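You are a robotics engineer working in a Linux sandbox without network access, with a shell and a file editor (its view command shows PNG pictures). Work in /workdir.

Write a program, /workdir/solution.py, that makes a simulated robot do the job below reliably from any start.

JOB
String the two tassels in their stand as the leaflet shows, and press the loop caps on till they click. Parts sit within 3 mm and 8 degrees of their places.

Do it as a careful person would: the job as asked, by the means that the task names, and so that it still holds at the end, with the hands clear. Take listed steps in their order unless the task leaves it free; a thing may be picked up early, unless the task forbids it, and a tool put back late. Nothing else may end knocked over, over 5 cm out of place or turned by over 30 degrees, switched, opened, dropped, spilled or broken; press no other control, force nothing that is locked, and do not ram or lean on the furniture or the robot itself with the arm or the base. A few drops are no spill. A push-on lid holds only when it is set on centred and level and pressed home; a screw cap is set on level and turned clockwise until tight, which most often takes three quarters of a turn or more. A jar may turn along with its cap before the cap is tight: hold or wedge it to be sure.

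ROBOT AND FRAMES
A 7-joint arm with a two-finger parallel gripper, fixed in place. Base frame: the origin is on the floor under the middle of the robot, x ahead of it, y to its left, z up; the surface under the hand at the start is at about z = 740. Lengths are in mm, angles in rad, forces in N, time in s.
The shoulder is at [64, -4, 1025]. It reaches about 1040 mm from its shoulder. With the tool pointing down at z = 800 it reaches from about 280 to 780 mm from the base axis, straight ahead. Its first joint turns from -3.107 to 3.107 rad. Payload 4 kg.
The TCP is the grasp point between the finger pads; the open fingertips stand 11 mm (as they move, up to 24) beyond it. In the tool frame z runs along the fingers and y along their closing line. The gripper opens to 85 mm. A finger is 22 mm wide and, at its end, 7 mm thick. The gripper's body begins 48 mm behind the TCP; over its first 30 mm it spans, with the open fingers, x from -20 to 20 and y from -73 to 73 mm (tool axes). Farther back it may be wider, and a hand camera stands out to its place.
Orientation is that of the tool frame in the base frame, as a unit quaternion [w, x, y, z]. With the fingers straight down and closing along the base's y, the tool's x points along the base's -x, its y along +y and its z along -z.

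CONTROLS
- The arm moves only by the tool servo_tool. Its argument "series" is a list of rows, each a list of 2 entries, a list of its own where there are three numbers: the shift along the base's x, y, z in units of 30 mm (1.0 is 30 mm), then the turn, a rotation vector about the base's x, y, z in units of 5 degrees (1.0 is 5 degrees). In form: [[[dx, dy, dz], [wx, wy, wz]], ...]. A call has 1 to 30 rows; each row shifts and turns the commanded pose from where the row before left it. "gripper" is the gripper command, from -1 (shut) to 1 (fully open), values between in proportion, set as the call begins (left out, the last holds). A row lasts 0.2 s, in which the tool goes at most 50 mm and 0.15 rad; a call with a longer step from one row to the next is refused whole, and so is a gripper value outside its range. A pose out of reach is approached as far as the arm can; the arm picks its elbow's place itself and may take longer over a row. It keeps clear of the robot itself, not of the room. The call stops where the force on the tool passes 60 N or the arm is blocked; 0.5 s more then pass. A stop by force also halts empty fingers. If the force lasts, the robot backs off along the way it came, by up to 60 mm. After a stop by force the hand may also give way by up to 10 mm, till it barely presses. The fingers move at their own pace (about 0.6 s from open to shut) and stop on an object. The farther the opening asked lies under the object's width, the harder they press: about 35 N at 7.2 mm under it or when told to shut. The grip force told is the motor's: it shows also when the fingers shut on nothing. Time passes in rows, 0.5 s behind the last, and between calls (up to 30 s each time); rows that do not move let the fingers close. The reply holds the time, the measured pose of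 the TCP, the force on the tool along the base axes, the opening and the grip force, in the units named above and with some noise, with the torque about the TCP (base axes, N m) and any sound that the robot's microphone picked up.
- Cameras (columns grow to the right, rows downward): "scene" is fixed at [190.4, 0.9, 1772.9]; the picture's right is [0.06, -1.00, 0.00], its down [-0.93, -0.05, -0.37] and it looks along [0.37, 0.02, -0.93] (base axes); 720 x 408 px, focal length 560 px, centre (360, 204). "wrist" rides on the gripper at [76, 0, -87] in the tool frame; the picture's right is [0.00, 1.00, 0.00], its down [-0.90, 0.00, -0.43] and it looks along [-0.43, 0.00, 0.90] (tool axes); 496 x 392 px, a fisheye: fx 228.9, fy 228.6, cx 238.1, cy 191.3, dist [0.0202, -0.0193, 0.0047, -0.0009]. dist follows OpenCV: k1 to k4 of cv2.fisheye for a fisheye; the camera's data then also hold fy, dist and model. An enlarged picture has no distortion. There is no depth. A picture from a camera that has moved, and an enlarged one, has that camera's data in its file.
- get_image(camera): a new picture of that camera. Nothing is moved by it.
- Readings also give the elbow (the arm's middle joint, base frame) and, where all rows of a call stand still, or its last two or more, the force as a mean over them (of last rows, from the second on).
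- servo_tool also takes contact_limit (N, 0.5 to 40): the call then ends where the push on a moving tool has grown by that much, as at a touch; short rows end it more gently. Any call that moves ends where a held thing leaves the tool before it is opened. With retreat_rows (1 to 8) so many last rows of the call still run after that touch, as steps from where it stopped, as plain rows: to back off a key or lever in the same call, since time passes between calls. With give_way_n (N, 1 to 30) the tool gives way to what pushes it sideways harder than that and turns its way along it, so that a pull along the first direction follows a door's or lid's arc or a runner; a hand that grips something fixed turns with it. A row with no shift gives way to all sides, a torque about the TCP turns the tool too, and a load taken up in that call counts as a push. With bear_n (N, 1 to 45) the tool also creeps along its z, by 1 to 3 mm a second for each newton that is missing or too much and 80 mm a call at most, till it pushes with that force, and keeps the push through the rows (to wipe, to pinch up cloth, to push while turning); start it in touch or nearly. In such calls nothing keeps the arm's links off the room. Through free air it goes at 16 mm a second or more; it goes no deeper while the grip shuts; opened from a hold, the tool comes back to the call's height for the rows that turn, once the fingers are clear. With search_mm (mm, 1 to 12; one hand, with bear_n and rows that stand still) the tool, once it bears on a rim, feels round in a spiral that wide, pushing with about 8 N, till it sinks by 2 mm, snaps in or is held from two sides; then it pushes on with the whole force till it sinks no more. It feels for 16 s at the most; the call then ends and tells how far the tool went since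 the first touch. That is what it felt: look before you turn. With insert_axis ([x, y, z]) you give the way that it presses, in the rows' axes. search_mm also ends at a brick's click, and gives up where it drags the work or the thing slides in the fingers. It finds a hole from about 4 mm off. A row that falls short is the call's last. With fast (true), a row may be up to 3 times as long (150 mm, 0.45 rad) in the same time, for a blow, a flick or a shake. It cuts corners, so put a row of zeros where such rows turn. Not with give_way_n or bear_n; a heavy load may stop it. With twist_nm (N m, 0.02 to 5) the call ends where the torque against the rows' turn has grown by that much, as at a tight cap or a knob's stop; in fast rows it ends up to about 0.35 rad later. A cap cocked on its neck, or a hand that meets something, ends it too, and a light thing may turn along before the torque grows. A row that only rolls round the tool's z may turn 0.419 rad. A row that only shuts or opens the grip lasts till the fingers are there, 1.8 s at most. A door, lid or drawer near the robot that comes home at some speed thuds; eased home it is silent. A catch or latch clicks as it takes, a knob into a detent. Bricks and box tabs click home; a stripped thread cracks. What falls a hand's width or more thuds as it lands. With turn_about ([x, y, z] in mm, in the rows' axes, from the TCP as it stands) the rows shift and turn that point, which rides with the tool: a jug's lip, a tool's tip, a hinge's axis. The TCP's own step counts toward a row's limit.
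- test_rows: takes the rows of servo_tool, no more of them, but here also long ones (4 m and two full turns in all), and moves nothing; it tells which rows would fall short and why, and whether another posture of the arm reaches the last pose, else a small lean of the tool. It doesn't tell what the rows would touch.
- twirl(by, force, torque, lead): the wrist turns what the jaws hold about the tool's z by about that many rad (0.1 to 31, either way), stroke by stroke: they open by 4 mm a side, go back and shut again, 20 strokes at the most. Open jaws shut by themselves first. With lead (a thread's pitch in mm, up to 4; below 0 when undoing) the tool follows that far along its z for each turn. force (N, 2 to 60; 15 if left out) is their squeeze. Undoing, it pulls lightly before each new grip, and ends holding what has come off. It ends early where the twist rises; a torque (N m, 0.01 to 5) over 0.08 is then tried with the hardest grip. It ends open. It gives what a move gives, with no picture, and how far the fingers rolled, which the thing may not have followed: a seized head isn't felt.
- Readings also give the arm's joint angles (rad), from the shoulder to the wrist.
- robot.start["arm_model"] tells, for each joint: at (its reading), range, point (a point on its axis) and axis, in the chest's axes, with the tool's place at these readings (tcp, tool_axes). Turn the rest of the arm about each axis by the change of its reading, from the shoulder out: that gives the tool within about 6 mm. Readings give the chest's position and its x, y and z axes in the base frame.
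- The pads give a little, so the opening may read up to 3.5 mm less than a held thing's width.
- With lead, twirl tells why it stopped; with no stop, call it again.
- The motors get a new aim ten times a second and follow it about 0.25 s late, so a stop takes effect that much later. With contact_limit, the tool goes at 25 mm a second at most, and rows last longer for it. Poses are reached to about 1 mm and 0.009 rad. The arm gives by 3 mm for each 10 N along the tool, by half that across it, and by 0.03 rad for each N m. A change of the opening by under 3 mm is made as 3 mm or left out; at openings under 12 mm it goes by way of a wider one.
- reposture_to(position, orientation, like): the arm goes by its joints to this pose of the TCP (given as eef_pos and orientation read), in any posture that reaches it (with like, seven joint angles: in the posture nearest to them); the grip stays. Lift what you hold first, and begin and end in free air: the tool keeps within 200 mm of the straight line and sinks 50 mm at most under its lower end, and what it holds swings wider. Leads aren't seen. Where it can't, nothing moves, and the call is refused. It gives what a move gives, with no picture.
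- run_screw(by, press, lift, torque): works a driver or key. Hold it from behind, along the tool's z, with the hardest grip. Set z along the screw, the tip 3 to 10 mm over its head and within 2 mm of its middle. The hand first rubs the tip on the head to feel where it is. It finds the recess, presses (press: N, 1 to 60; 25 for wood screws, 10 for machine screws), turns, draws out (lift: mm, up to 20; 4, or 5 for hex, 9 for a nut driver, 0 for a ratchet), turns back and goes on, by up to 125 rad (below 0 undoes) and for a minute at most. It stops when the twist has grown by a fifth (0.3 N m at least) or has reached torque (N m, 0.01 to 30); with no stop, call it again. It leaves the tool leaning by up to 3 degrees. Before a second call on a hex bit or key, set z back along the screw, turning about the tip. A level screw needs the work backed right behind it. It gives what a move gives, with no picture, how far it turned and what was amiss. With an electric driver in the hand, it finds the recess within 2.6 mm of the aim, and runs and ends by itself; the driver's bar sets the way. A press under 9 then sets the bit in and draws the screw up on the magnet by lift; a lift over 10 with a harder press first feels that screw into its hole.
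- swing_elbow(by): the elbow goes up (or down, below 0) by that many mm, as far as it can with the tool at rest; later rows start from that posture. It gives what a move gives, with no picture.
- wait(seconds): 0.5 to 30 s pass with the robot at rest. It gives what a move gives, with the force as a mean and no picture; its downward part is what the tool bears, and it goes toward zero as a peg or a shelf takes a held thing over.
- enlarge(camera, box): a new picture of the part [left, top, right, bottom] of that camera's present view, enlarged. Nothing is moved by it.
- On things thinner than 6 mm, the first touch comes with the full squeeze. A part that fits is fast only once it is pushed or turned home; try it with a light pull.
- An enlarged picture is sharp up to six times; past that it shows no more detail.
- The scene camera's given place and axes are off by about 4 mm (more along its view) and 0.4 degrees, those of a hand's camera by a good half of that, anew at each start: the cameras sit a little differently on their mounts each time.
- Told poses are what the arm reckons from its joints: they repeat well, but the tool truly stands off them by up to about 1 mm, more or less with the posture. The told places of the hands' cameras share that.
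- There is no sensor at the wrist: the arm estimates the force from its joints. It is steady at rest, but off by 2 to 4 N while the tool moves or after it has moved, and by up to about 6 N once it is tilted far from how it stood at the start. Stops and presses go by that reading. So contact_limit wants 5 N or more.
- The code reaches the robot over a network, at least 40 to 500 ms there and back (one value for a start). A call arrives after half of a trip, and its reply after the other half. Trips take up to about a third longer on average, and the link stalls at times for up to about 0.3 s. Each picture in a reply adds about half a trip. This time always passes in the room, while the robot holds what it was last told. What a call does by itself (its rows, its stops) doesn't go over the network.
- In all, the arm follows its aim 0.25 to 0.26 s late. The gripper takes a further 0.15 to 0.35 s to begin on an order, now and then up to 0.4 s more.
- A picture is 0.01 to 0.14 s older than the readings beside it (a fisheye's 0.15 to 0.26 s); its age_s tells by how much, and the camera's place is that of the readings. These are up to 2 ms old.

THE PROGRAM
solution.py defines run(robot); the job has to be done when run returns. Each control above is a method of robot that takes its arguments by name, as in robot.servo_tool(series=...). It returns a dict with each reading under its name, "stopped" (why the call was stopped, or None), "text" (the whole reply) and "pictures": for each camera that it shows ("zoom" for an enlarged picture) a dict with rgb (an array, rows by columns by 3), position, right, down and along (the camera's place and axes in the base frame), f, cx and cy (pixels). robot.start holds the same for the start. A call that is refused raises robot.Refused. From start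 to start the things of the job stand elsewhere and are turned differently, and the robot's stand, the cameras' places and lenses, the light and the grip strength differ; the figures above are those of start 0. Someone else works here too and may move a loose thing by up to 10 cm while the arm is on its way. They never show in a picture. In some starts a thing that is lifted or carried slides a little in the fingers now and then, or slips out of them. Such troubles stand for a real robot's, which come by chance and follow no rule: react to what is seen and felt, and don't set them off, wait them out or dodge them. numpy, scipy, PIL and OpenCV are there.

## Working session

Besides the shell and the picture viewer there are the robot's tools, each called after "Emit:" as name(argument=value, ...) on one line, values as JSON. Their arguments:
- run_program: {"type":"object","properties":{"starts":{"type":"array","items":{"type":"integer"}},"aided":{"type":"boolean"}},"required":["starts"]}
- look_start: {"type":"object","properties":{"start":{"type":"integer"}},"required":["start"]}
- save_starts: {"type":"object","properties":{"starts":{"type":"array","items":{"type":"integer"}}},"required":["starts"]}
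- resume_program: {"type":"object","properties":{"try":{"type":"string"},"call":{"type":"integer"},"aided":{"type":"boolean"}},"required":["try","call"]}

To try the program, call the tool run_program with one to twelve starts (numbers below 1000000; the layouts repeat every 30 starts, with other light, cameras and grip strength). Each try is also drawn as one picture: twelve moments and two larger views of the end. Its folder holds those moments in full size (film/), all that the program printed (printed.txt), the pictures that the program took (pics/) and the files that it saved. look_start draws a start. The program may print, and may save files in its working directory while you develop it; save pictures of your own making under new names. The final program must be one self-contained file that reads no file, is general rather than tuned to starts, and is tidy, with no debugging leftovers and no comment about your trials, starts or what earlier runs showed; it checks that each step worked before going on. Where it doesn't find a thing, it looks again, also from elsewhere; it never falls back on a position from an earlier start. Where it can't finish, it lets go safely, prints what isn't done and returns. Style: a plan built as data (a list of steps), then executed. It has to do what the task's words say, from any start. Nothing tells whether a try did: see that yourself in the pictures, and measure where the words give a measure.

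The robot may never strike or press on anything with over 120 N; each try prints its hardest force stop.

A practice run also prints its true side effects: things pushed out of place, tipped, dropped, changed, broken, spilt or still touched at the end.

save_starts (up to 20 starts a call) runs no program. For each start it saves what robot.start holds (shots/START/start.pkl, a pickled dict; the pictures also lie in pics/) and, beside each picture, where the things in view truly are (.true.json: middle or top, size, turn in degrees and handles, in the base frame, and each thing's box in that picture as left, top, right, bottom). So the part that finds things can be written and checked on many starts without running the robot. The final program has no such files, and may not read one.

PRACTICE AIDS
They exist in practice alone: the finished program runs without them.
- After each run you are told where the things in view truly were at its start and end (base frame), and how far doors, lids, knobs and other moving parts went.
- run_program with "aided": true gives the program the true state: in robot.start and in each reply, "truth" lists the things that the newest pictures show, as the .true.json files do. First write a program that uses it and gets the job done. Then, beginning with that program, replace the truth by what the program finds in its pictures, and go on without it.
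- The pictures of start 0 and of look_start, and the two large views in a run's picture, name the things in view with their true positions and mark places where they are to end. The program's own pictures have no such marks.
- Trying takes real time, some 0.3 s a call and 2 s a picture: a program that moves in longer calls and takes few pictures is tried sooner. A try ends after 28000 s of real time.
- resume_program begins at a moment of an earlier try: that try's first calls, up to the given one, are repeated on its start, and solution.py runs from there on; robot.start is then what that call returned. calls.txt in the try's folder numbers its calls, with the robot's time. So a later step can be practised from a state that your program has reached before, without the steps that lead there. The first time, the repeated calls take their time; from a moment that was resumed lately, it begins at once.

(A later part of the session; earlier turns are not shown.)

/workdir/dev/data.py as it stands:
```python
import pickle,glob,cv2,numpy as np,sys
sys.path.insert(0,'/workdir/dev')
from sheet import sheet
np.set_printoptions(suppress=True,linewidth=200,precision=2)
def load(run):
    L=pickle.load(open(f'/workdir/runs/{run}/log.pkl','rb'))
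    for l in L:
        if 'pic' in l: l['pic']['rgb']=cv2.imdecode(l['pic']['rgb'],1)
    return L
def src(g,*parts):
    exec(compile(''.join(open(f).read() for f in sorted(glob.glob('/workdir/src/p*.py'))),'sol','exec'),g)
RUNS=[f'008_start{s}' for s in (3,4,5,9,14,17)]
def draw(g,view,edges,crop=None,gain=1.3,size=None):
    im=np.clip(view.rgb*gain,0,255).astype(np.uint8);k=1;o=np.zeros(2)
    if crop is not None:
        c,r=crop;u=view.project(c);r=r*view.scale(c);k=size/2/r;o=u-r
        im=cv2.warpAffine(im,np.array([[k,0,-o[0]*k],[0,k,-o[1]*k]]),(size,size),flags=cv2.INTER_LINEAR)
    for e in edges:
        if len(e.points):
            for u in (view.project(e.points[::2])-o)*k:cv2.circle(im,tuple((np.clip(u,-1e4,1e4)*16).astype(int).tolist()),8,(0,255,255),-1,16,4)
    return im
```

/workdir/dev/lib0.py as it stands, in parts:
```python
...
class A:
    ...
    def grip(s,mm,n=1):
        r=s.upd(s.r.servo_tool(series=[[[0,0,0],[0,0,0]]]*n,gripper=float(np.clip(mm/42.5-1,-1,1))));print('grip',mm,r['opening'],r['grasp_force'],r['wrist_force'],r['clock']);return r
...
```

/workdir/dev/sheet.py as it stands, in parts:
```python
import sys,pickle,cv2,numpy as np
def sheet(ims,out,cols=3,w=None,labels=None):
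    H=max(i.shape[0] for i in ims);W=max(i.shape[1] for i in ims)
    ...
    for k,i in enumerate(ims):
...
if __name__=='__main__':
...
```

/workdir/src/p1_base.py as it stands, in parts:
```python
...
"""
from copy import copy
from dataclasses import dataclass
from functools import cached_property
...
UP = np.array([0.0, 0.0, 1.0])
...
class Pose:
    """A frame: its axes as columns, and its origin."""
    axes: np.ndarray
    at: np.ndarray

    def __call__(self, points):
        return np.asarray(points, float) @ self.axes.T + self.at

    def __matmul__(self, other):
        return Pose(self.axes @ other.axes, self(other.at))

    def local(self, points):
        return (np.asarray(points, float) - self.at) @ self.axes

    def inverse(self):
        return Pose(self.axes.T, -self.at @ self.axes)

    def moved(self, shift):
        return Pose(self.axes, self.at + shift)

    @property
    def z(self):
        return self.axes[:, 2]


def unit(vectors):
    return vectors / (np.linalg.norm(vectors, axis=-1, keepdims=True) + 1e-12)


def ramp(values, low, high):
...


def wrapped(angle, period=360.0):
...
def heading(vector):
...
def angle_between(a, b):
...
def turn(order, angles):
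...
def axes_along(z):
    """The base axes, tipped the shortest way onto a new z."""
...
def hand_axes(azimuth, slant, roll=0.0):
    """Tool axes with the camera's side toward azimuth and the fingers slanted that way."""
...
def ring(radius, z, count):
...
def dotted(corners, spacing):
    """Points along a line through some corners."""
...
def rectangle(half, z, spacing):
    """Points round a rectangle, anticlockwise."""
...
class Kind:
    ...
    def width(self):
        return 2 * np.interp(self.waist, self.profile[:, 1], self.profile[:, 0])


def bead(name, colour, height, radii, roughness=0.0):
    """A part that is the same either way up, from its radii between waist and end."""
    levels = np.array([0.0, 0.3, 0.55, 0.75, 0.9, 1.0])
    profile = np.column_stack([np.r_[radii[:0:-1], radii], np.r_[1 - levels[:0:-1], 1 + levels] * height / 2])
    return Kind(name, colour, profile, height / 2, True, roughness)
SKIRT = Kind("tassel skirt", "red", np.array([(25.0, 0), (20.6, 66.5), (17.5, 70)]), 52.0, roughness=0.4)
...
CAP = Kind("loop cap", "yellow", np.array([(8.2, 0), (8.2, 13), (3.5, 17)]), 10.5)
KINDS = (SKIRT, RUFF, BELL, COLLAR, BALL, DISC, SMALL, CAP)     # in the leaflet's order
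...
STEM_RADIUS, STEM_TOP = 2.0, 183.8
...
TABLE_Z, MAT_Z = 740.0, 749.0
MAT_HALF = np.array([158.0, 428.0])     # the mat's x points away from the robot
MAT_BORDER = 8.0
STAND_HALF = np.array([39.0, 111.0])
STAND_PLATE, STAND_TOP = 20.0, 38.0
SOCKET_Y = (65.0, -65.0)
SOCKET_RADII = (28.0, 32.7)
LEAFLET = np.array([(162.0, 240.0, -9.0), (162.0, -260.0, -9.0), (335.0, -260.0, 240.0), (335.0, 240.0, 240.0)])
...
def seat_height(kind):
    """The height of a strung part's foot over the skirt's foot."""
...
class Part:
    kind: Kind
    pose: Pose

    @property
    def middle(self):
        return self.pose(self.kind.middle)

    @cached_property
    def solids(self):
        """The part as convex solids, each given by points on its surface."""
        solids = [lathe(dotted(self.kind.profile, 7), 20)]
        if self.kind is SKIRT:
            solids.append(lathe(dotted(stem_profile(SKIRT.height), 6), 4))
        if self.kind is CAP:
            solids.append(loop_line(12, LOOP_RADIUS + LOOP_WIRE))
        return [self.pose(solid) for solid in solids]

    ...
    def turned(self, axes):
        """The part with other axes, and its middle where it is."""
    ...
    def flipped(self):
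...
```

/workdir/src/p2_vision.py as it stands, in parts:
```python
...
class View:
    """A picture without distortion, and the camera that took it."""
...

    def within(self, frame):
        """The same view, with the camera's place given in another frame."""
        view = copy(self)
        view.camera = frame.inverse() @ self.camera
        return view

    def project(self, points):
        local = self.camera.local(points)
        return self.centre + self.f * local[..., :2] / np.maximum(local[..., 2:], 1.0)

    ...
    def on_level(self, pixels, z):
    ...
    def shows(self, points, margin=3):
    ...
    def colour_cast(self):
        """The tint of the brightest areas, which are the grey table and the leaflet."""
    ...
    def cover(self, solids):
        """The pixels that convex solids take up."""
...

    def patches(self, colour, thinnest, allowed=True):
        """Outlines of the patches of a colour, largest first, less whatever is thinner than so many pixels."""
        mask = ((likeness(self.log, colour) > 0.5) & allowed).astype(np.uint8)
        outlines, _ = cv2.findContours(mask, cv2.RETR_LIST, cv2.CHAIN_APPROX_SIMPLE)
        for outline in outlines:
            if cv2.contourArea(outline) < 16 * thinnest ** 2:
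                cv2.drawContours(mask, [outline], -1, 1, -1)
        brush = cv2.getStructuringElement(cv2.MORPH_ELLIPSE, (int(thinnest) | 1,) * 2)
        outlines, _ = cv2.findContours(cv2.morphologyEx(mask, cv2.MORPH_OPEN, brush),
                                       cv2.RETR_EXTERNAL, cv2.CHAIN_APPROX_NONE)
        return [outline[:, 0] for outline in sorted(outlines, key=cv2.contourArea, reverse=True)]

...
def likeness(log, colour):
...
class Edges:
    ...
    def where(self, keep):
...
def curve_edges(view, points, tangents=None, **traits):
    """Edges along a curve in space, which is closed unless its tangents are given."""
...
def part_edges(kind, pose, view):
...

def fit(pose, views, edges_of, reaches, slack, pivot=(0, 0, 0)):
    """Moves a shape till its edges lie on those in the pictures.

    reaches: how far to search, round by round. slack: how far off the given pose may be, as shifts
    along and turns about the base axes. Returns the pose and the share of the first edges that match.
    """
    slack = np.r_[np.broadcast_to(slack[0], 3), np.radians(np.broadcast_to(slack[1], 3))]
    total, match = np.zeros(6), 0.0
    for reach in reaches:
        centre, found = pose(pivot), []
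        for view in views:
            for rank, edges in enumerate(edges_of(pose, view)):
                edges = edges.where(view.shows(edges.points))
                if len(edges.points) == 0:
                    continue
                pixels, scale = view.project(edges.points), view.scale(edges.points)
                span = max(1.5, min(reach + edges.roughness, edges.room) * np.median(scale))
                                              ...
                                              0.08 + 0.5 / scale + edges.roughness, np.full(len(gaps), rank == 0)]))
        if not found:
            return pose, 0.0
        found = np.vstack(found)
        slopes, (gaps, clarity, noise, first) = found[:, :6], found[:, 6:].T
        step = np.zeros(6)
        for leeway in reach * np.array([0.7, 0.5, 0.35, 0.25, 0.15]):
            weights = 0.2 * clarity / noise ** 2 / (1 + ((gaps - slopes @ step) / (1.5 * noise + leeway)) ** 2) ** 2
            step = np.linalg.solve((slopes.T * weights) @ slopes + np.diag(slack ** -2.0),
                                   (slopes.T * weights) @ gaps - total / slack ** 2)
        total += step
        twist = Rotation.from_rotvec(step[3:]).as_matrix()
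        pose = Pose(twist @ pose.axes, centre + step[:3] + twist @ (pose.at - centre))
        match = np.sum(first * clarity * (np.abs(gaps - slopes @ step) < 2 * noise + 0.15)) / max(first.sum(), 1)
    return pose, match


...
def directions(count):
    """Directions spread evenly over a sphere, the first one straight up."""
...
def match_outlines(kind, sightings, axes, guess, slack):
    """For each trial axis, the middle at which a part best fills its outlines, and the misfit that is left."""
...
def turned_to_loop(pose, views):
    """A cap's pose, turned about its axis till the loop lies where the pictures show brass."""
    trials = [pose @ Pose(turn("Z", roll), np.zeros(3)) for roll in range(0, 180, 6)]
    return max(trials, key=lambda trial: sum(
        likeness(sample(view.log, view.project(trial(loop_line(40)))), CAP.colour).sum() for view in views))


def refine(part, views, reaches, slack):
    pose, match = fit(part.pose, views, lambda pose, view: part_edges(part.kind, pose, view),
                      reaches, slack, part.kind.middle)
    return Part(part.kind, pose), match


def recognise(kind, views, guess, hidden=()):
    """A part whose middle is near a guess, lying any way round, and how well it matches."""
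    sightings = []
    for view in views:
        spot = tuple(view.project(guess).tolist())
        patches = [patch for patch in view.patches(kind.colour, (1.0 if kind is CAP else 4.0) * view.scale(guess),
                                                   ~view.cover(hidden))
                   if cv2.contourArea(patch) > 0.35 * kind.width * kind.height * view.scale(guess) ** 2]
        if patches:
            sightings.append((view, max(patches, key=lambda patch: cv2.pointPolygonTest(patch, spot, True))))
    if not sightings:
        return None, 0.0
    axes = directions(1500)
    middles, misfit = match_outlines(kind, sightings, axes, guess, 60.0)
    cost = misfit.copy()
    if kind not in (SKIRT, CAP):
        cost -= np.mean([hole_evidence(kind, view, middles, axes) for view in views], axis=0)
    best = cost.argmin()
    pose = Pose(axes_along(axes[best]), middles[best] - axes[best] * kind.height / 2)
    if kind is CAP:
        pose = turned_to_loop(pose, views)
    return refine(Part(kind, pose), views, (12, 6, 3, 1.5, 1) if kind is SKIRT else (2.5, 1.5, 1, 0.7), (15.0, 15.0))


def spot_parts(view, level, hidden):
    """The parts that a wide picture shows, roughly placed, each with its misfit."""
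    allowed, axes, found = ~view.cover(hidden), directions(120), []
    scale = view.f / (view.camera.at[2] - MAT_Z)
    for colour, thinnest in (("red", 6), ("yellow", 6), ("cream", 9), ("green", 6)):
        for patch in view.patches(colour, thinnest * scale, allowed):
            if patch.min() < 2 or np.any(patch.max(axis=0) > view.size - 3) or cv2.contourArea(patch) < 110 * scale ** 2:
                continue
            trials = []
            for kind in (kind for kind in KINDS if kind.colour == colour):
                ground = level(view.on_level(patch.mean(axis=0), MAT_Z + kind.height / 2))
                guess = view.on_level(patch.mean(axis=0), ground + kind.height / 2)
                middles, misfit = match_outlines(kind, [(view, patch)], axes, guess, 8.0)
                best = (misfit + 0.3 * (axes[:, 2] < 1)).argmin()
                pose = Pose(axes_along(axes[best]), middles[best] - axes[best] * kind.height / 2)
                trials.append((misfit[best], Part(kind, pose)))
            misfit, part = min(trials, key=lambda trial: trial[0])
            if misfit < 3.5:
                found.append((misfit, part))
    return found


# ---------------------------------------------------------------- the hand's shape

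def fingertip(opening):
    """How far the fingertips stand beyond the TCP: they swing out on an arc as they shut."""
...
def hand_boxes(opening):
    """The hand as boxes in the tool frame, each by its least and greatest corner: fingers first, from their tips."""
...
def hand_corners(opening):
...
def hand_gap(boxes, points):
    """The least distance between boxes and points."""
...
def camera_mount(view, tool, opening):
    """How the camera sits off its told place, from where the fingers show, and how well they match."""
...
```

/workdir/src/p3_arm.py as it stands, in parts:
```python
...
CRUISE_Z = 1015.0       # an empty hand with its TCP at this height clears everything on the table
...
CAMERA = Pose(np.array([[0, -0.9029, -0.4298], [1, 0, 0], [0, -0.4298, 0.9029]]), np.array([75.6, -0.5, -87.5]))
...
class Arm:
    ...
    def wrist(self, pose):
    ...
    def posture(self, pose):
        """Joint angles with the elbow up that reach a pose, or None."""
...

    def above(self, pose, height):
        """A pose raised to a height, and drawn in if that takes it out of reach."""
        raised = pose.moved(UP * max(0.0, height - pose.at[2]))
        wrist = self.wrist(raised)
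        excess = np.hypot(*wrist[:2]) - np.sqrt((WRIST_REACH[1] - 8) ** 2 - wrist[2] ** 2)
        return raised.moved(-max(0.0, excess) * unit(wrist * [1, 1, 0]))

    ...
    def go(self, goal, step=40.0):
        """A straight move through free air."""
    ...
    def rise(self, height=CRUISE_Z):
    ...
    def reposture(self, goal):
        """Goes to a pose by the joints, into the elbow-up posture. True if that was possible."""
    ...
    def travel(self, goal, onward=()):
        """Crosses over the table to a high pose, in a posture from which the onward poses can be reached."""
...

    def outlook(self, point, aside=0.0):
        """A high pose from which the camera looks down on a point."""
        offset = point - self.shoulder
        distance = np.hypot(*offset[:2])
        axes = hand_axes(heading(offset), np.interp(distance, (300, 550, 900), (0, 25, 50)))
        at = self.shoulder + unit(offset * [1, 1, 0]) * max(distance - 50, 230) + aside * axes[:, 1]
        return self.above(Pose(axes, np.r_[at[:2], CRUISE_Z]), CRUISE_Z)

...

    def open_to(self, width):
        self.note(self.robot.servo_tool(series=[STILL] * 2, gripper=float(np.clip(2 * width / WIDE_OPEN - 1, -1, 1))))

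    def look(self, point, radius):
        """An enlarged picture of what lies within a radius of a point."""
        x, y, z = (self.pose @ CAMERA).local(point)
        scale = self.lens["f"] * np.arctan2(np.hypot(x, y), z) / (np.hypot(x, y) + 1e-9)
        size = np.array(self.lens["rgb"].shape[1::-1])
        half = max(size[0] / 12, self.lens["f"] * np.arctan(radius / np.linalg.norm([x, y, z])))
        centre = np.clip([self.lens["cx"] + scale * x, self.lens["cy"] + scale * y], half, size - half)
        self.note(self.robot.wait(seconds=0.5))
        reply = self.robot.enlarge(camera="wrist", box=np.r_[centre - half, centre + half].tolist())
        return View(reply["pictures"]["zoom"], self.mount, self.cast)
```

View /workdir/a.png

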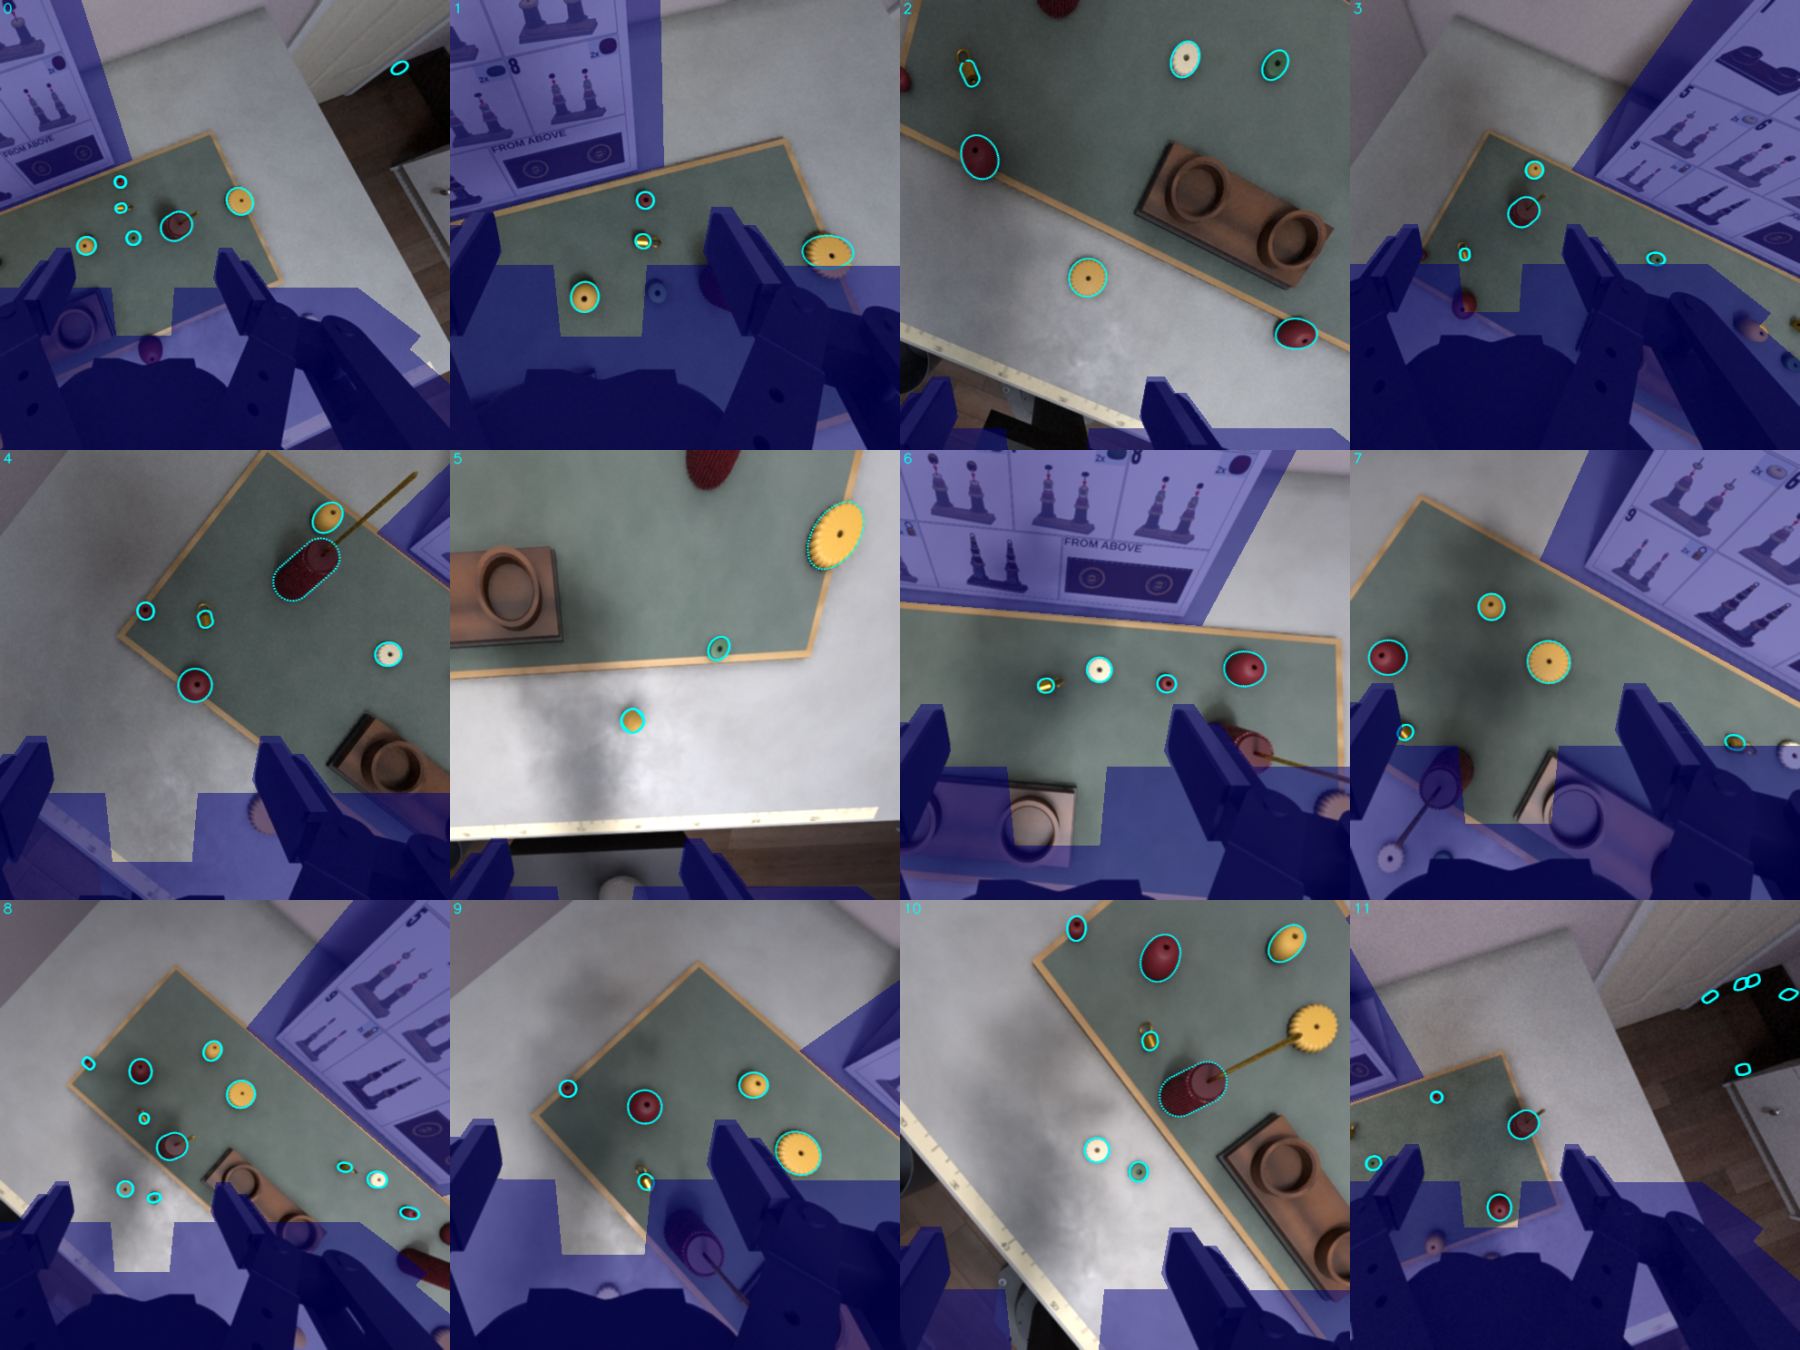

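```bash
cd /workdir && python - <<'E'
p=open('src/p1_base.py').read()
p=p.replace('from copy import copy\n','')
p=p.replace('''    def moved(self, shift):
        return Pose(self.axes, self.at + shift)
''','''    def moved(self, shift):
        return Pose(self.axes, self.at + shift)

    def spun(self, angle):
        return Pose(self.axes @ turn("Z", angle), self.at)
''')
p=p.replace('''MAT_BORDER = 8.0
''','''MAT_BORDER = 8.0
TABLE_HALF = np.array([400.0, 620.0])   # round the mat's middle
''')
p=p.replace('''    @cached_property
    def solids(self):''','''    @property
    def tilt(self):
        tilt = angle_between(self.pose.z, UP)
        return min(tilt, 180 - tilt) if self.kind.reversible else tilt

    @cached_property
    def solids(self):''')
p=p.replace('''        return 2 * np.interp(self.waist, self.profile[:, 1], self.profile[:, 0])
''','''        return 2 * np.interp(self.waist, self.profile[:, 1], self.profile[:, 0])

    @property
    def radius(self):
        """That of a ball round its body."""
        return np.linalg.norm(self.profile - [0, self.height / 2], axis=1).max()
''')
open('src/p1_base.py','w').write(p)

v=open('src/p2_vision.py').read()
a=v.index('    def within(self, frame):');b=v.index('    def project(self, points):')
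v=v[:a]+v[b:]
v=v.replace('''    def patches(self, colour, thinnest, allowed=True):''','''    def filled(self, colour, outline):
        """The share of the area within some pixels' hull that has a colour."""
        mask = np.zeros(self.rgb.shape[:2], np.uint8)
        cv2.fillConvexPoly(mask, cv2.convexHull(np.clip(outline, -2e4, 2e4).astype(np.int32)), 1)
        return likeness(self.log[mask > 0], colour).sum() / max(mask.sum(), 1)

    def patches(self, colour, thinnest, allowed=True):''')
v=v.replace('''def fit(pose, views, edges_of, reaches, slack, pivot=(0, 0, 0)):''','''def fit(pose, views, edges_of, reaches, slack, pivot=(0, 0, 0), axes=np.eye(3)):''')
v=v.replace('''    along and turns about the base axes. Returns''','''    along and turns about the axes. Returns''')
v=v.replace('''    total, match = np.zeros(6), 0.0
''','''    springs = np.kron(np.eye(2), axes) / slack
    stiffness, total, match = springs @ springs.T, np.zeros(6), 0.0
''')
v=v.replace('''            step = np.linalg.solve((slopes.T * weights) @ slopes + np.diag(slack ** -2.0),
                                   (slopes.T * weights) @ gaps - total / slack ** 2)''','''            step = np.linalg.solve((slopes.T * weights) @ slopes + stiffness,
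                                   (slopes.T * weights) @ gaps - stiffness @ total)''')
v=v.replace('''    trials = [pose @ Pose(turn("Z", roll), np.zeros(3)) for roll in range(0, 180, 6)]
    return max(trials, key=lambda trial: sum(''','''    return max((pose.spun(roll) for roll in range(0, 180, 6)), key=lambda trial: sum(''')
a=v.index('def refine(');b=v.index('def recognise(')
v=v[:a]+'''def refine(part, views, reaches, slack, axes=np.eye(3)):
    """A part fitted to the pictures, and how well it matches them in outline and colour."""
    kind = part.kind
    pose, match = fit(part.pose, views, lambda pose, view: part_edges(kind, pose, view), reaches, slack,
                      kind.middle, axes)
    part = Part(kind, pose)
    filled = np.mean([view.filled(kind.colour, view.project(part.solids[0])) for view in views])
    return part, min(match, filled / 0.7)


'''+v[b:]
a=v.index('def spot_parts(');b=v.index("# ---------------------------------------------------------------- the hand's shape")
v=v[:a]+'''def spot_parts(view, level, hidden):
    """The parts that a wide picture shows in full, roughly placed."""
    margins = cv2.dilate(view.cover(hidden).astype(np.uint8), np.ones((5, 5)), borderValue=1)
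    scale, axes, found = view.f / (view.camera.at[2] - MAT_Z), directions(120), []
    for colour, thinnest in (("red", 6), ("yellow", 6), ("cream", 9), ("green", 6)):
        for patch in view.patches(colour, thinnest * scale):
            if (margins[patch[:, 1], patch[:, 0]].any() or cv2.contourArea(patch) < 110 * scale ** 2
                    or view.filled(colour, patch) < 0.45):
                continue
            trials = []
            for kind in (kind for kind in KINDS if kind.colour == colour):
                ground = level(view.on_level(patch.mean(axis=0), MAT_Z + kind.height / 2))
                guess = view.on_level(patch.mean(axis=0), ground + kind.height / 2)
                middles, misfit = match_outlines(kind, [(view, patch)], axes, guess, 5.0)
                best = (misfit + 0.4 * (axes[:, 2] < 1)).argmin()
                pose = Pose(axes_along(axes[best]), middles[best] - axes[best] * kind.height / 2)
                trials.append((misfit[best], Part(kind, pose)))
            misfit, part = min(trials, key=lambda trial: trial[0])
            if misfit < 3.0:
                found.append(part)
    return found


'''+v[b:]
open('src/p2_vision.py','w').write(v)

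r=open('src/p3_arm.py').read()
a=r.index('    def outlook(');b=r.index('    def open_to(')
r=r[:a]+'''    def outlook(self, point, aside, height):
        """A high pose from which the camera looks down on a point, past the fingertips."""
        offset = point - self.shoulder
        lean = np.interp(np.hypot(*offset[:2]), (200, 420, 700, 950), (-18, 0, 0, 22))
        axes, sight = hand_axes(heading(offset), lean + 10), hand_axes(heading(offset), lean)[:, 2]
        camera = axes @ CAMERA.at
        at = point + sight * (height + camera[2] - point[2]) / sight[2] - camera + aside * axes[:, 1]
        return self.above(Pose(axes, at), height)

    def overlook(self, point, aside=0.0, height=CRUISE_Z):
        """Takes the empty hand over a point, and unwinds the arm if it has become twisted."""
        goal = self.outlook(point, aside, height)
        self.travel(goal)
        joints = self.reply["joint angles"]
        if abs(joints[2]) > 0.9 or abs(joints[4]) > 1.7:
            self.rise(CRUISE_Z + 70)
            self.reposture(self.aim)
            self.go(goal)

'''+r[b:]
r=r.replace('''    def above(self, pose, height):''','''    def strain(self, pose):
        """How awkward a pose is to reach: about 0 if it is easy, and infinite if it is out of reach."""
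        joints = self.posture(pose)
        if joints is None:
            return np.inf
        distance, (twist, bend, roll) = np.linalg.norm(self.wrist(pose)), np.abs(joints[4:])
        limits = ramp(-distance, -310, -275) + ramp(distance, 695, 725) + ramp(bend, 1.7, 2.0)
        return limits + 0.15 * (twist + roll) + ramp(twist, 2.3, 3.0) + ramp(roll, 2.3, 3.0)

    def above(self, pose, height):''')
r=r.replace('''    def look(self, point, radius):''','''    def grips(self, width):
        """Whether the fingers are pressing on something about so wide."""
        return self.reply["grasp_force"] > 8 and -5.5 < self.reply["opening"] - width < 4

    def fingers(self):
        """What of the hand shows in its camera, as solids."""
        return list(self.pose(hand_corners(self.reply["opening"])[:7]))

    def look(self, point, radius):''')
r=r.rstrip('\n')+'''

    def look_from_two_sides(self, point, radius):
        self.overlook(point, -50)
        first = self.look(point, radius)
        self.go(self.aim.moved(100 * self.aim.axes[:, 1]))
        return [first, self.look(point, radius)]


'''
open('src/p3_arm.py','w').write(r)
E
cat > src/p4_bench.py <<'E'
# ---------------------------------------------------------------- the table

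def oblong(points):
    """The frame (x across it, away from the robot) and half sizes of the least rectangle round some points."""
    (x, y), size, angle = cv2.minAreaRect(points[:, :2].astype(np.float32))
    outward = heading((x, y))
    angle = outward + wrapped(angle + 90 * (size[0] > size[1]) - outward, 180)
    return Pose(turn("Z", angle), np.array([x, y, MAT_Z])), np.sort(size) / 2


def spot_mat(views):
    """The rough frame of the mat, or None."""
    patches = [view.on_level(patch, MAT_Z) for view in views for patch in view.patches("felt", 7)[:1]]
    patches = [patch for patch in patches if cv2.contourArea(patch[:, :2].astype(np.float32)) > 30000]
    if not patches:
        return None
    frame, half = oblong(np.vstack(patches))
    return frame if np.all(np.abs(half / MAT_HALF - 0.9) < 0.3) else None


def mat_edges(pose, view):
    return [curve_edges(view, pose(rectangle(MAT_HALF - MAT_BORDER, 0.0, 12)), colour="felt")]


def spot_stand(view, mat):
    """The rough frame of the stand, or None."""
    for patch in view.patches("walnut", 9, ~view.cover([mat(LEAFLET)])):
        frame, half = oblong(view.on_level(patch, MAT_Z + STAND_PLATE))
        if np.all(np.abs(half - STAND_HALF) < 12):
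            return frame
    return None


def socket_edges(pose, view, middles=SOCKET_Y):
    return [curve_edges(view, pose(np.vstack([ring(radius, STAND_TOP, 48) + (0, y, 0) for y in middles])),
                        np.tile(np.cross(UP, ring(1.0, 0.0, 48)), (len(middles), 1)) @ pose.axes.T)
            for radius in SOCKET_RADII]


def stand_edges(pose, view):
    return [curve_edges(view, pose(rectangle(STAND_HALF, STAND_PLATE, 8)), colour="walnut"), *socket_edges(pose, view)]


class Bench:
    """What is known of the table: the mat, the stand, the loose parts and the tassels so far."""

    def __init__(self, mat, stand):
        self.mat, self.stand = mat, stand
        self.loose = []
        self.tassels = ([], [])

    def level(self, points, margin=0.0):
        """The height of what lies under points: table, mat or stand."""
        on_mat, on_stand = (np.all(np.abs(frame.local(points)[..., :2]) < half + margin, axis=-1)
                            for frame, half in ((self.mat, MAT_HALF), (self.stand, STAND_HALF)))
        return np.where(on_stand, MAT_Z + STAND_PLATE, np.where(on_mat, MAT_Z, TABLE_Z))

    def seat(self, kind, side):
        """Where a part belongs."""
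        tassel = self.tassels[side]
        foot = tassel[0].pose.at if tassel else self.stand((0.0, SOCKET_Y[side], STAND_PLATE))
        return Pose(self.stand.axes, foot + seat_height(kind) * UP)

    def screens(self):
        """Solids in which no loose part is to be looked for."""
        return [self.mat(LEAFLET), *(solid for tassel in self.tassels for part in tassel for solid in part.solids)]

    def obstacles(self, excepted):
        """Points on all that the hand has to keep clear of."""
        leaflet = [dotted(np.array(ends), 12) for ends in zip(dotted(LEAFLET[[0, 3]], 12), dotted(LEAFLET[[1, 2]], 12))]
        rims = [ring(SOCKET_RADII[1], STAND_TOP, 36) + (0, y, 0) for y in SOCKET_Y]
        stand = [rectangle(STAND_HALF + 3, z, 6) for z in (STAND_PLATE / 2, STAND_PLATE)]
        parts = [part for part in (*self.loose, *self.tassels[0], *self.tassels[1]) if part not in excepted]
        return np.vstack([self.mat(np.vstack(leaflet)), self.stand(np.vstack(rims + stand)),
                          *(part.points for part in parts)])

    def note(self, part):
        self.loose = [other for other in self.loose if np.linalg.norm(other.middle - part.middle) > 19] + [part]

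    def take_in(self, view, fingers):
        """Notes the loose parts in a wide picture, and forgets those that it shows to have gone."""
        hidden = self.screens() + fingers
        for part in list(self.loose):
            others = [solid for other in self.loose if other is not part for solid in other.solids]
            body = part.solids[0]
            if (view.shows(body).all() and view.filled(part.kind.colour, view.project(body)) < 0.05
                    and not (view.cover([body]) & view.cover(hidden + others)).any()):
                self.loose.remove(part)
        for part in spot_parts(view, self.level, hidden):
            if np.all(np.abs(self.mat.local(part.middle)[:2]) < TABLE_HALF):
                self.note(part)

    def at_rest(self, part, views):
        """A measured part, fitted again as standing or lying on level ground, where it nearly does so."""
        if part.kind.reversible and part.pose.z[2] < 0:
            part = part.flipped()
        flat = np.ptp([self.level(part.points, margin) for margin in (-2, 2)]) == 0
        frame = turn("Z", heading(part.pose.z))
        if part.tilt < (12 if flat else 7):
            tilt = 0.0
        elif flat and part.kind is CAP and abs(part.tilt - 90) < 35:
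            tilt = 90.0
        else:
            return part
        rested = part.turned(frame @ turn("Y", tilt - part.tilt) @ frame.T @ part.pose.axes)
        gap = rested.solids[0][:, 2].min() - self.level(rested.middle)
        if abs(gap) > 6:
            return part
        pose = rested.pose.moved(-gap * UP)
        if part.kind is CAP:
            pose = turned_to_loop(pose, views)
        slack = ((4.0, 4.0, 0.01), (15.0 if tilt else 0.01, 0.01, 10.0))
        return refine(Part(part.kind, pose), views, (2.5, 1.5, 1, 0.7), slack, frame)[0]


E
cat > src/p5_planner.py <<'E'
# ---------------------------------------------------------------- planning grasps

SKY_Z = 990.0           # nothing on the table reaches higher
SPARE = 12.0            # how much wider than a part the fingers open round it
BEST_SLANT = {SKIRT: 56.0, CAP: 56.0}       # of the fingers against a part's axis
BEAD_SLANT = 38.0

# Places on a finger pad, from the middle of its tip, and how far within its edges each one lies.
PAD_SPOTS = np.array(list(product(np.arange(-9.5, 9.6, 0.5), [0.0], -np.arange(1.5, 8.1, 0.5))))
PAD_MARGINS = np.sort([11 - np.abs(PAD_SPOTS[:, 0]), -PAD_SPOTS[:, 2]], axis=0).T @ (0.95, 0.05)


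@dataclass
class Grasp:
    """How a part is held."""
    kind: Kind
    grip: Pose          # the part in the tool frame
    width: float

    def tool(self, part_pose):
        return part_pose @ self.grip.inverse()

    def part(self, tool):
        return Part(self.kind, tool @ self.grip)

    def hang(self, tool):
        """How far the part, and how far the hand, reach below the TCP."""
        return np.array([tool.at[2] - points[..., 2].min()
                         for points in (self.part(tool).points, tool(hand_corners(self.width)))])


class Planner:
    """Chooses how to hold parts, so that the arm reaches both ends of their way and the hand touches nothing else."""

    def __init__(self, arm, bench):
        self.arm, self.bench = arm, bench

    def aloft(self, grasp, tool):
        return self.arm.above(tool, max(CRUISE_Z, SKY_Z + grasp.hang(tool).max()))

    def descent(self, grasp, tool):
        """The way down to a part: high over it, with the fingers just over it, and round it."""
        closing = tool.axes[:, 1]
        depth = grasp.part(tool).solids[0][:, 2].max() - tool(hand_corners(grasp.width)[:2])[..., 2].min()
        hover = tool.moved(unit(UP - closing[2] * closing) * (depth + 18))
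        return [self.aloft(grasp, hover), hover, tool]

    def descent_cost(self, grasp, tool, obstacles):
        high, hover, _ = way = self.descent(grasp, tool)
        strain = max(self.arm.strain(pose) for pose in way)
        body = tool(hand_corners(grasp.width + SPARE)[4:])
        if strain == np.inf or np.min(body[..., 2] - self.bench.level(body, 40)) < 8:
            return np.inf
        boxes, gap = hand_boxes(grasp.width + SPARE), np.inf
        obstacles = obstacles[np.linalg.norm((obstacles - tool((0, 0, -130)))[:, :2], axis=1) < 300]
        for at in dotted(np.array([tool.at, hover.at, high.at]), 30):
            gap = min(gap, hand_gap(boxes, Pose(tool.axes, at).local(obstacles[obstacles[:, 2] > at[2] - 60])))
            if gap < 4:
                return np.inf
        return strain + 4 * ramp(-gap, -14, -4) ** 2

    def holds(self, part, direct):
        """Ways to put the fingers round a part, likeliest first: cost, tool axes, part, z of the grip, width."""
        kind, bearing = part.kind, heading(part.middle - self.arm.shoulder)
        best = BEST_SLANT.get(kind, BEAD_SLANT)
        variants = [(0.0, part)] + [(0.0, part.flipped())] * (kind.reversible and direct)
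        if kind is CAP:
            variants += [(1.5, part.turned(turn("Z", skew) @ part.pose.axes)) for skew in (-12, 12)]
        slants = wrapped(best + np.arange(0, 360, 6))
        angles = np.array(list(product(range(0, 360, 10), slants[(-56 < slants) & (slants < 105)] if direct else slants)))
        hands = turn("ZY", angles * [1, -1]) * [1, -1, -1]
        options = []
        for extra, variant in variants:
            tilt = angle_between(variant.pose.z, UP)
            frame = turn("ZY", [heading(variant.pose.z) if 1 < tilt < 179 else bearing, tilt])
            costs = extra + 0.05 * np.abs(wrapped(angles[:, 1] - best))
            options += [(cost, axes, variant, kind.waist, kind.width) for cost, axes in zip(costs, frame @ hands)]
        if not direct and kind is not SKIRT:
            length = part.pose.local(part.points)[:, 2].max()
            endwise = part.pose.axes @ turn("ZX", list(product(range(0, 360, 6), (90, -90))))
            options += [(8.0, axes, part, length / 2, length) for axes in endwise]
        options = [(cost + 6 * abs(axes[2, 1]), axes, *rest) for cost, axes, *rest in options
                   if axes[2, 2] < -0.3 and abs(axes[2, 1]) < 0.6]
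        return sorted(options, key=lambda option: option[0])

    def deepest(self, part, axes, waist, width, direct):
        """The grasp that has a part farthest within the pads while they clear the ground, and by how much."""
        ys = np.linspace(width / 2, (width + SPARE) / 2 + 7.5, 3)
        finger = [*product((-11, 0, 11), ys, (0, -8)), *product((-7, 7), [ys[-1] + 7.5], [-6])]
        pads = np.vstack([finger, np.multiply(finger, (1, -1, 1))]) @ axes.T
        tips = part.pose(waist * UP) - PAD_SPOTS @ axes.T
        points = tips[:, None] + pads
        fits = np.min(points[..., 2] - self.bench.level(points, 2.0), axis=1) > 1.1
        if direct:
            fits &= np.min((points - part.pose.at) @ part.pose.z, axis=1) > 0.8
        best = (PAD_MARGINS * fits).argmax()
        tool = Pose(axes, tips[best] - fingertip(width) * axes[:, 2])
        return Grasp(part.kind, tool.inverse() @ part.pose, width), PAD_MARGINS[best] * fits[best]

    def grasp(self, part, side=None):
        """The best grasp of a loose part, or None; given a side, one with which it can be seated there."""
        direct, obstacles = side is not None, self.bench.obstacles([part])
        least, chosen, seatings = np.inf, None, {}
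        for cost, axes, variant, waist, width in self.holds(part, direct):
            if cost >= least:
                break
            if cost + self.arm.strain(Pose(axes, part.middle - 17 * axes[:, 2])) >= least:
                continue
            grasp, margin = self.deepest(variant, axes, waist, width, direct)
            cost += 0.5 * max(0.0, min(part.kind.waist / 2, 5) - margin)
            if margin < 1.5 or cost >= least or hand_gap(hand_boxes(width)[6:], Part(part.kind, grasp.grip).points) < 5:
                continue
            cost += self.descent_cost(grasp, grasp.tool(variant.pose), obstacles)
            if direct and cost < least:
                key = tuple((grasp.grip.axes if part.kind is CAP else grasp.grip.z).round(2).flat)
                if key not in seatings:
                    seatings[key] = self.seating(grasp, side)[0]
                cost += seatings[key]
            if cost < least:
                least, chosen = cost, (grasp, grasp.tool(variant.pose))
        return chosen

    def approach(self, grasp, tool):
        """The way to a seat: two poses from which the camera sees past the held part, and one over the seat."""
        kind = grasp.kind
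        mouth = STAND_TOP - STAND_PLATE if kind is SKIRT else STEM_TOP - seat_height(kind)
        over = tool.moved((mouth + 12) * UP)
        back = -unit(np.cross(UP, tool.axes[:, 1])) * np.sign(tool.axes[2, 0] + 0.3)
        shift = 60 * back + 30 * UP if kind is SKIRT else 45 * back
        return [over.moved(shift + aside * tool.axes[:, 1]) for aside in (-40, 40)] + [over]

    def seating(self, grasp, side):
        """The cost and the tool's pose of the best way to seat a held part; the cost is infinite if there is none."""
        seat, tassel = self.bench.seat(grasp.kind, side), self.bench.tassels[side]
        boxes, obstacles = hand_boxes(grasp.width + SPARE), self.bench.obstacles(tassel)
        obstacles = obstacles[obstacles[:, 2] > seat.at[2] - 90]
        tools = [grasp.tool(seat.spun(yaw)) for yaw in range(0, 360, 180 if grasp.kind is CAP else 10)]
        least, chosen = np.inf, None
        if any(hand_gap(boxes[4:], tools[0].local(part.points)) < 4 for part in tassel):
            return least, chosen
        for strain, tool in sorted(((self.arm.strain(tool), tool) for tool in tools), key=lambda pair: pair[0]):
            if strain >= least:
                break
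            way = [*self.approach(grasp, tool), tool]
            gap = min(hand_gap(boxes, pose.local(obstacles)) for pose in way)
            cost = max(self.arm.strain(pose) for pose in way) + 4 * ramp(-gap, -16, -5) ** 2
            if gap > 5 and cost < least:
                least, chosen = cost, tool
        return least, chosen

    def laying(self, grasp, side):
        """The tool's pose that lays a held part on a free spot, from where it can be taken to a side; or None."""
        def unrest(slant):
            tool = Pose(hand_axes(0.0, slant), np.zeros(3))
            tilt, (part, hand) = grasp.part(tool).tilt, grasp.hang(tool)
            on_its_side = abs(tilt - 90) + 10 * (grasp.kind.width / grasp.kind.height) ** 2
            return min(tilt, on_its_side) + 5 * max(0.0, hand - part) + 0.02 * abs(slant - 20)

        bench, obstacles = self.bench, self.bench.obstacles([])
        slant = min(range(-38, 62), key=unrest)
        spots = bench.mat(list(product(range(-290, 100, 60), range(-360, 361, 60), [0])))
        spots = [spot for spot in spots if np.ptp(bench.level(spot + ring(45.0, 0.0, 16))) == 0
                 and np.linalg.norm((obstacles - spot)[:, :2], axis=1).min() > 55]
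        spots.sort(key=lambda spot: abs(np.hypot(*(spot - self.arm.shoulder)[:2]) - 540))
        for spot, twist in product(spots[:12], (0, 30, -30, 60, -60, 90, -90, 130, -130)):
            tool = Pose(hand_axes(heading(spot - self.arm.shoulder) + twist, slant), spot)
            tool = tool.moved(UP * (bench.level(spot) - spot[2] + max(grasp.hang(tool) + (0.7, 1.2))))
            part = grasp.part(tool)
            clear = min(np.linalg.norm((obstacles - point)[:, :2], axis=1).min() for point in part.points[::7]) > 12
            if clear and self.descent_cost(grasp, tool, obstacles) < np.inf and (side is None or self.grasp(part, side)):
                return tool
        return None


E
cat > dev/t4.py <<'E'
from data import *
import time
src(globals())
ims=[]
for r in RUNS:
    L=load(r);cast=View(L[1]['pic']).colour_cast();l=L[0];tool=Pose(l['R'],l['p'])
    mount,m=camera_mount(View(l['pic']),tool,l['opening'])
    W=[l for l in L if l['tag'] in('over','wide')]
    V=[View(l['pic'],mount,cast) for l in W]
    mat=spot_mat(V)
    mat2,m=fit(mat,V,mat_edges,(15,8,4,2),((20,20,.01),(.001,.001,3)))
    st=spot_stand(V[0],mat2)
    VV=[v for v in V if v.shows(st(rectangle(STAND_HALF,20,50))).all()]
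    st2,m2=fit(st,VV,stand_edges,(5,3,2,1),((20,20,.01),(.001,.001,3)))
    print(r,mat.at,mat2.at,heading(mat2.axes[:,0]),m,mat2.local(st.at),mat2.local(st2.at),heading(st2.axes[:,0]),m2,len(VV))
    v=max(VV,key=lambda v:v.scale(st.at));ims.append(draw(0,v,stand_edges(st2,v),(st2.at+20*UP,125),size=600))
sheet(ims,'../a.png',3,1800)
E
cd dev && python t4.py
```

```text
008_start3 [657.74  33.52 749.  ] [658.41  32.4  749.  ] 0.277298271516323 0.3116530950802208 [-83.28   2.04  -0.  ] [-85.36   1.96  -0.  ] -0.17173828072682054 0.3269431277205533 4
008_start4 [603.27 184.01 749.  ] [608.53 183.99 749.  ] 0.23852632349916028 0.3712151811823444 [-84.     0.27  -0.  ] [-85.4    0.29  -0.  ] 0.03790804880214311 0.27374971926263375 2
008_start5 [ 630.62 -300.9   749.  ] [ 627.97 -300.69  749.  ] -45.03928396342989 0.30163543488180933 [-82.78   1.72  -0.  ] [-83.23   2.32  -0.  ] -45.07978071766368 0.3222774792691583 4
008_start9 [610.45 -16.84 749.  ] [609.67 -14.02 749.  ] 0.29234407934872986 0.2642549554030684 [-82.41  -2.72  -0.  ] [-85.21  -2.19  -0.  ] -0.11301959394812383 0.39067388881485765 4
008_start14 [ 283.53 -557.75  749.  ] [ 285.89 -558.11  749.  ] -90.35469046430278 0.3052525014692974 [-83.5   -2.33  -0.  ] [-85.12  -1.97  -0.  ] -90.13308025822101 0.2952699147234942 3
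008_start17 [ 658.47 -165.15  749.  ] [ 659.07 -163.56  749.  ] -0.07696061352931712 0.32734510256217136 [-84.2   -0.77  -0.  ] [-86.14  -1.14  -0.  ] -0.07416697170847913 0.36240487404771426 3
```

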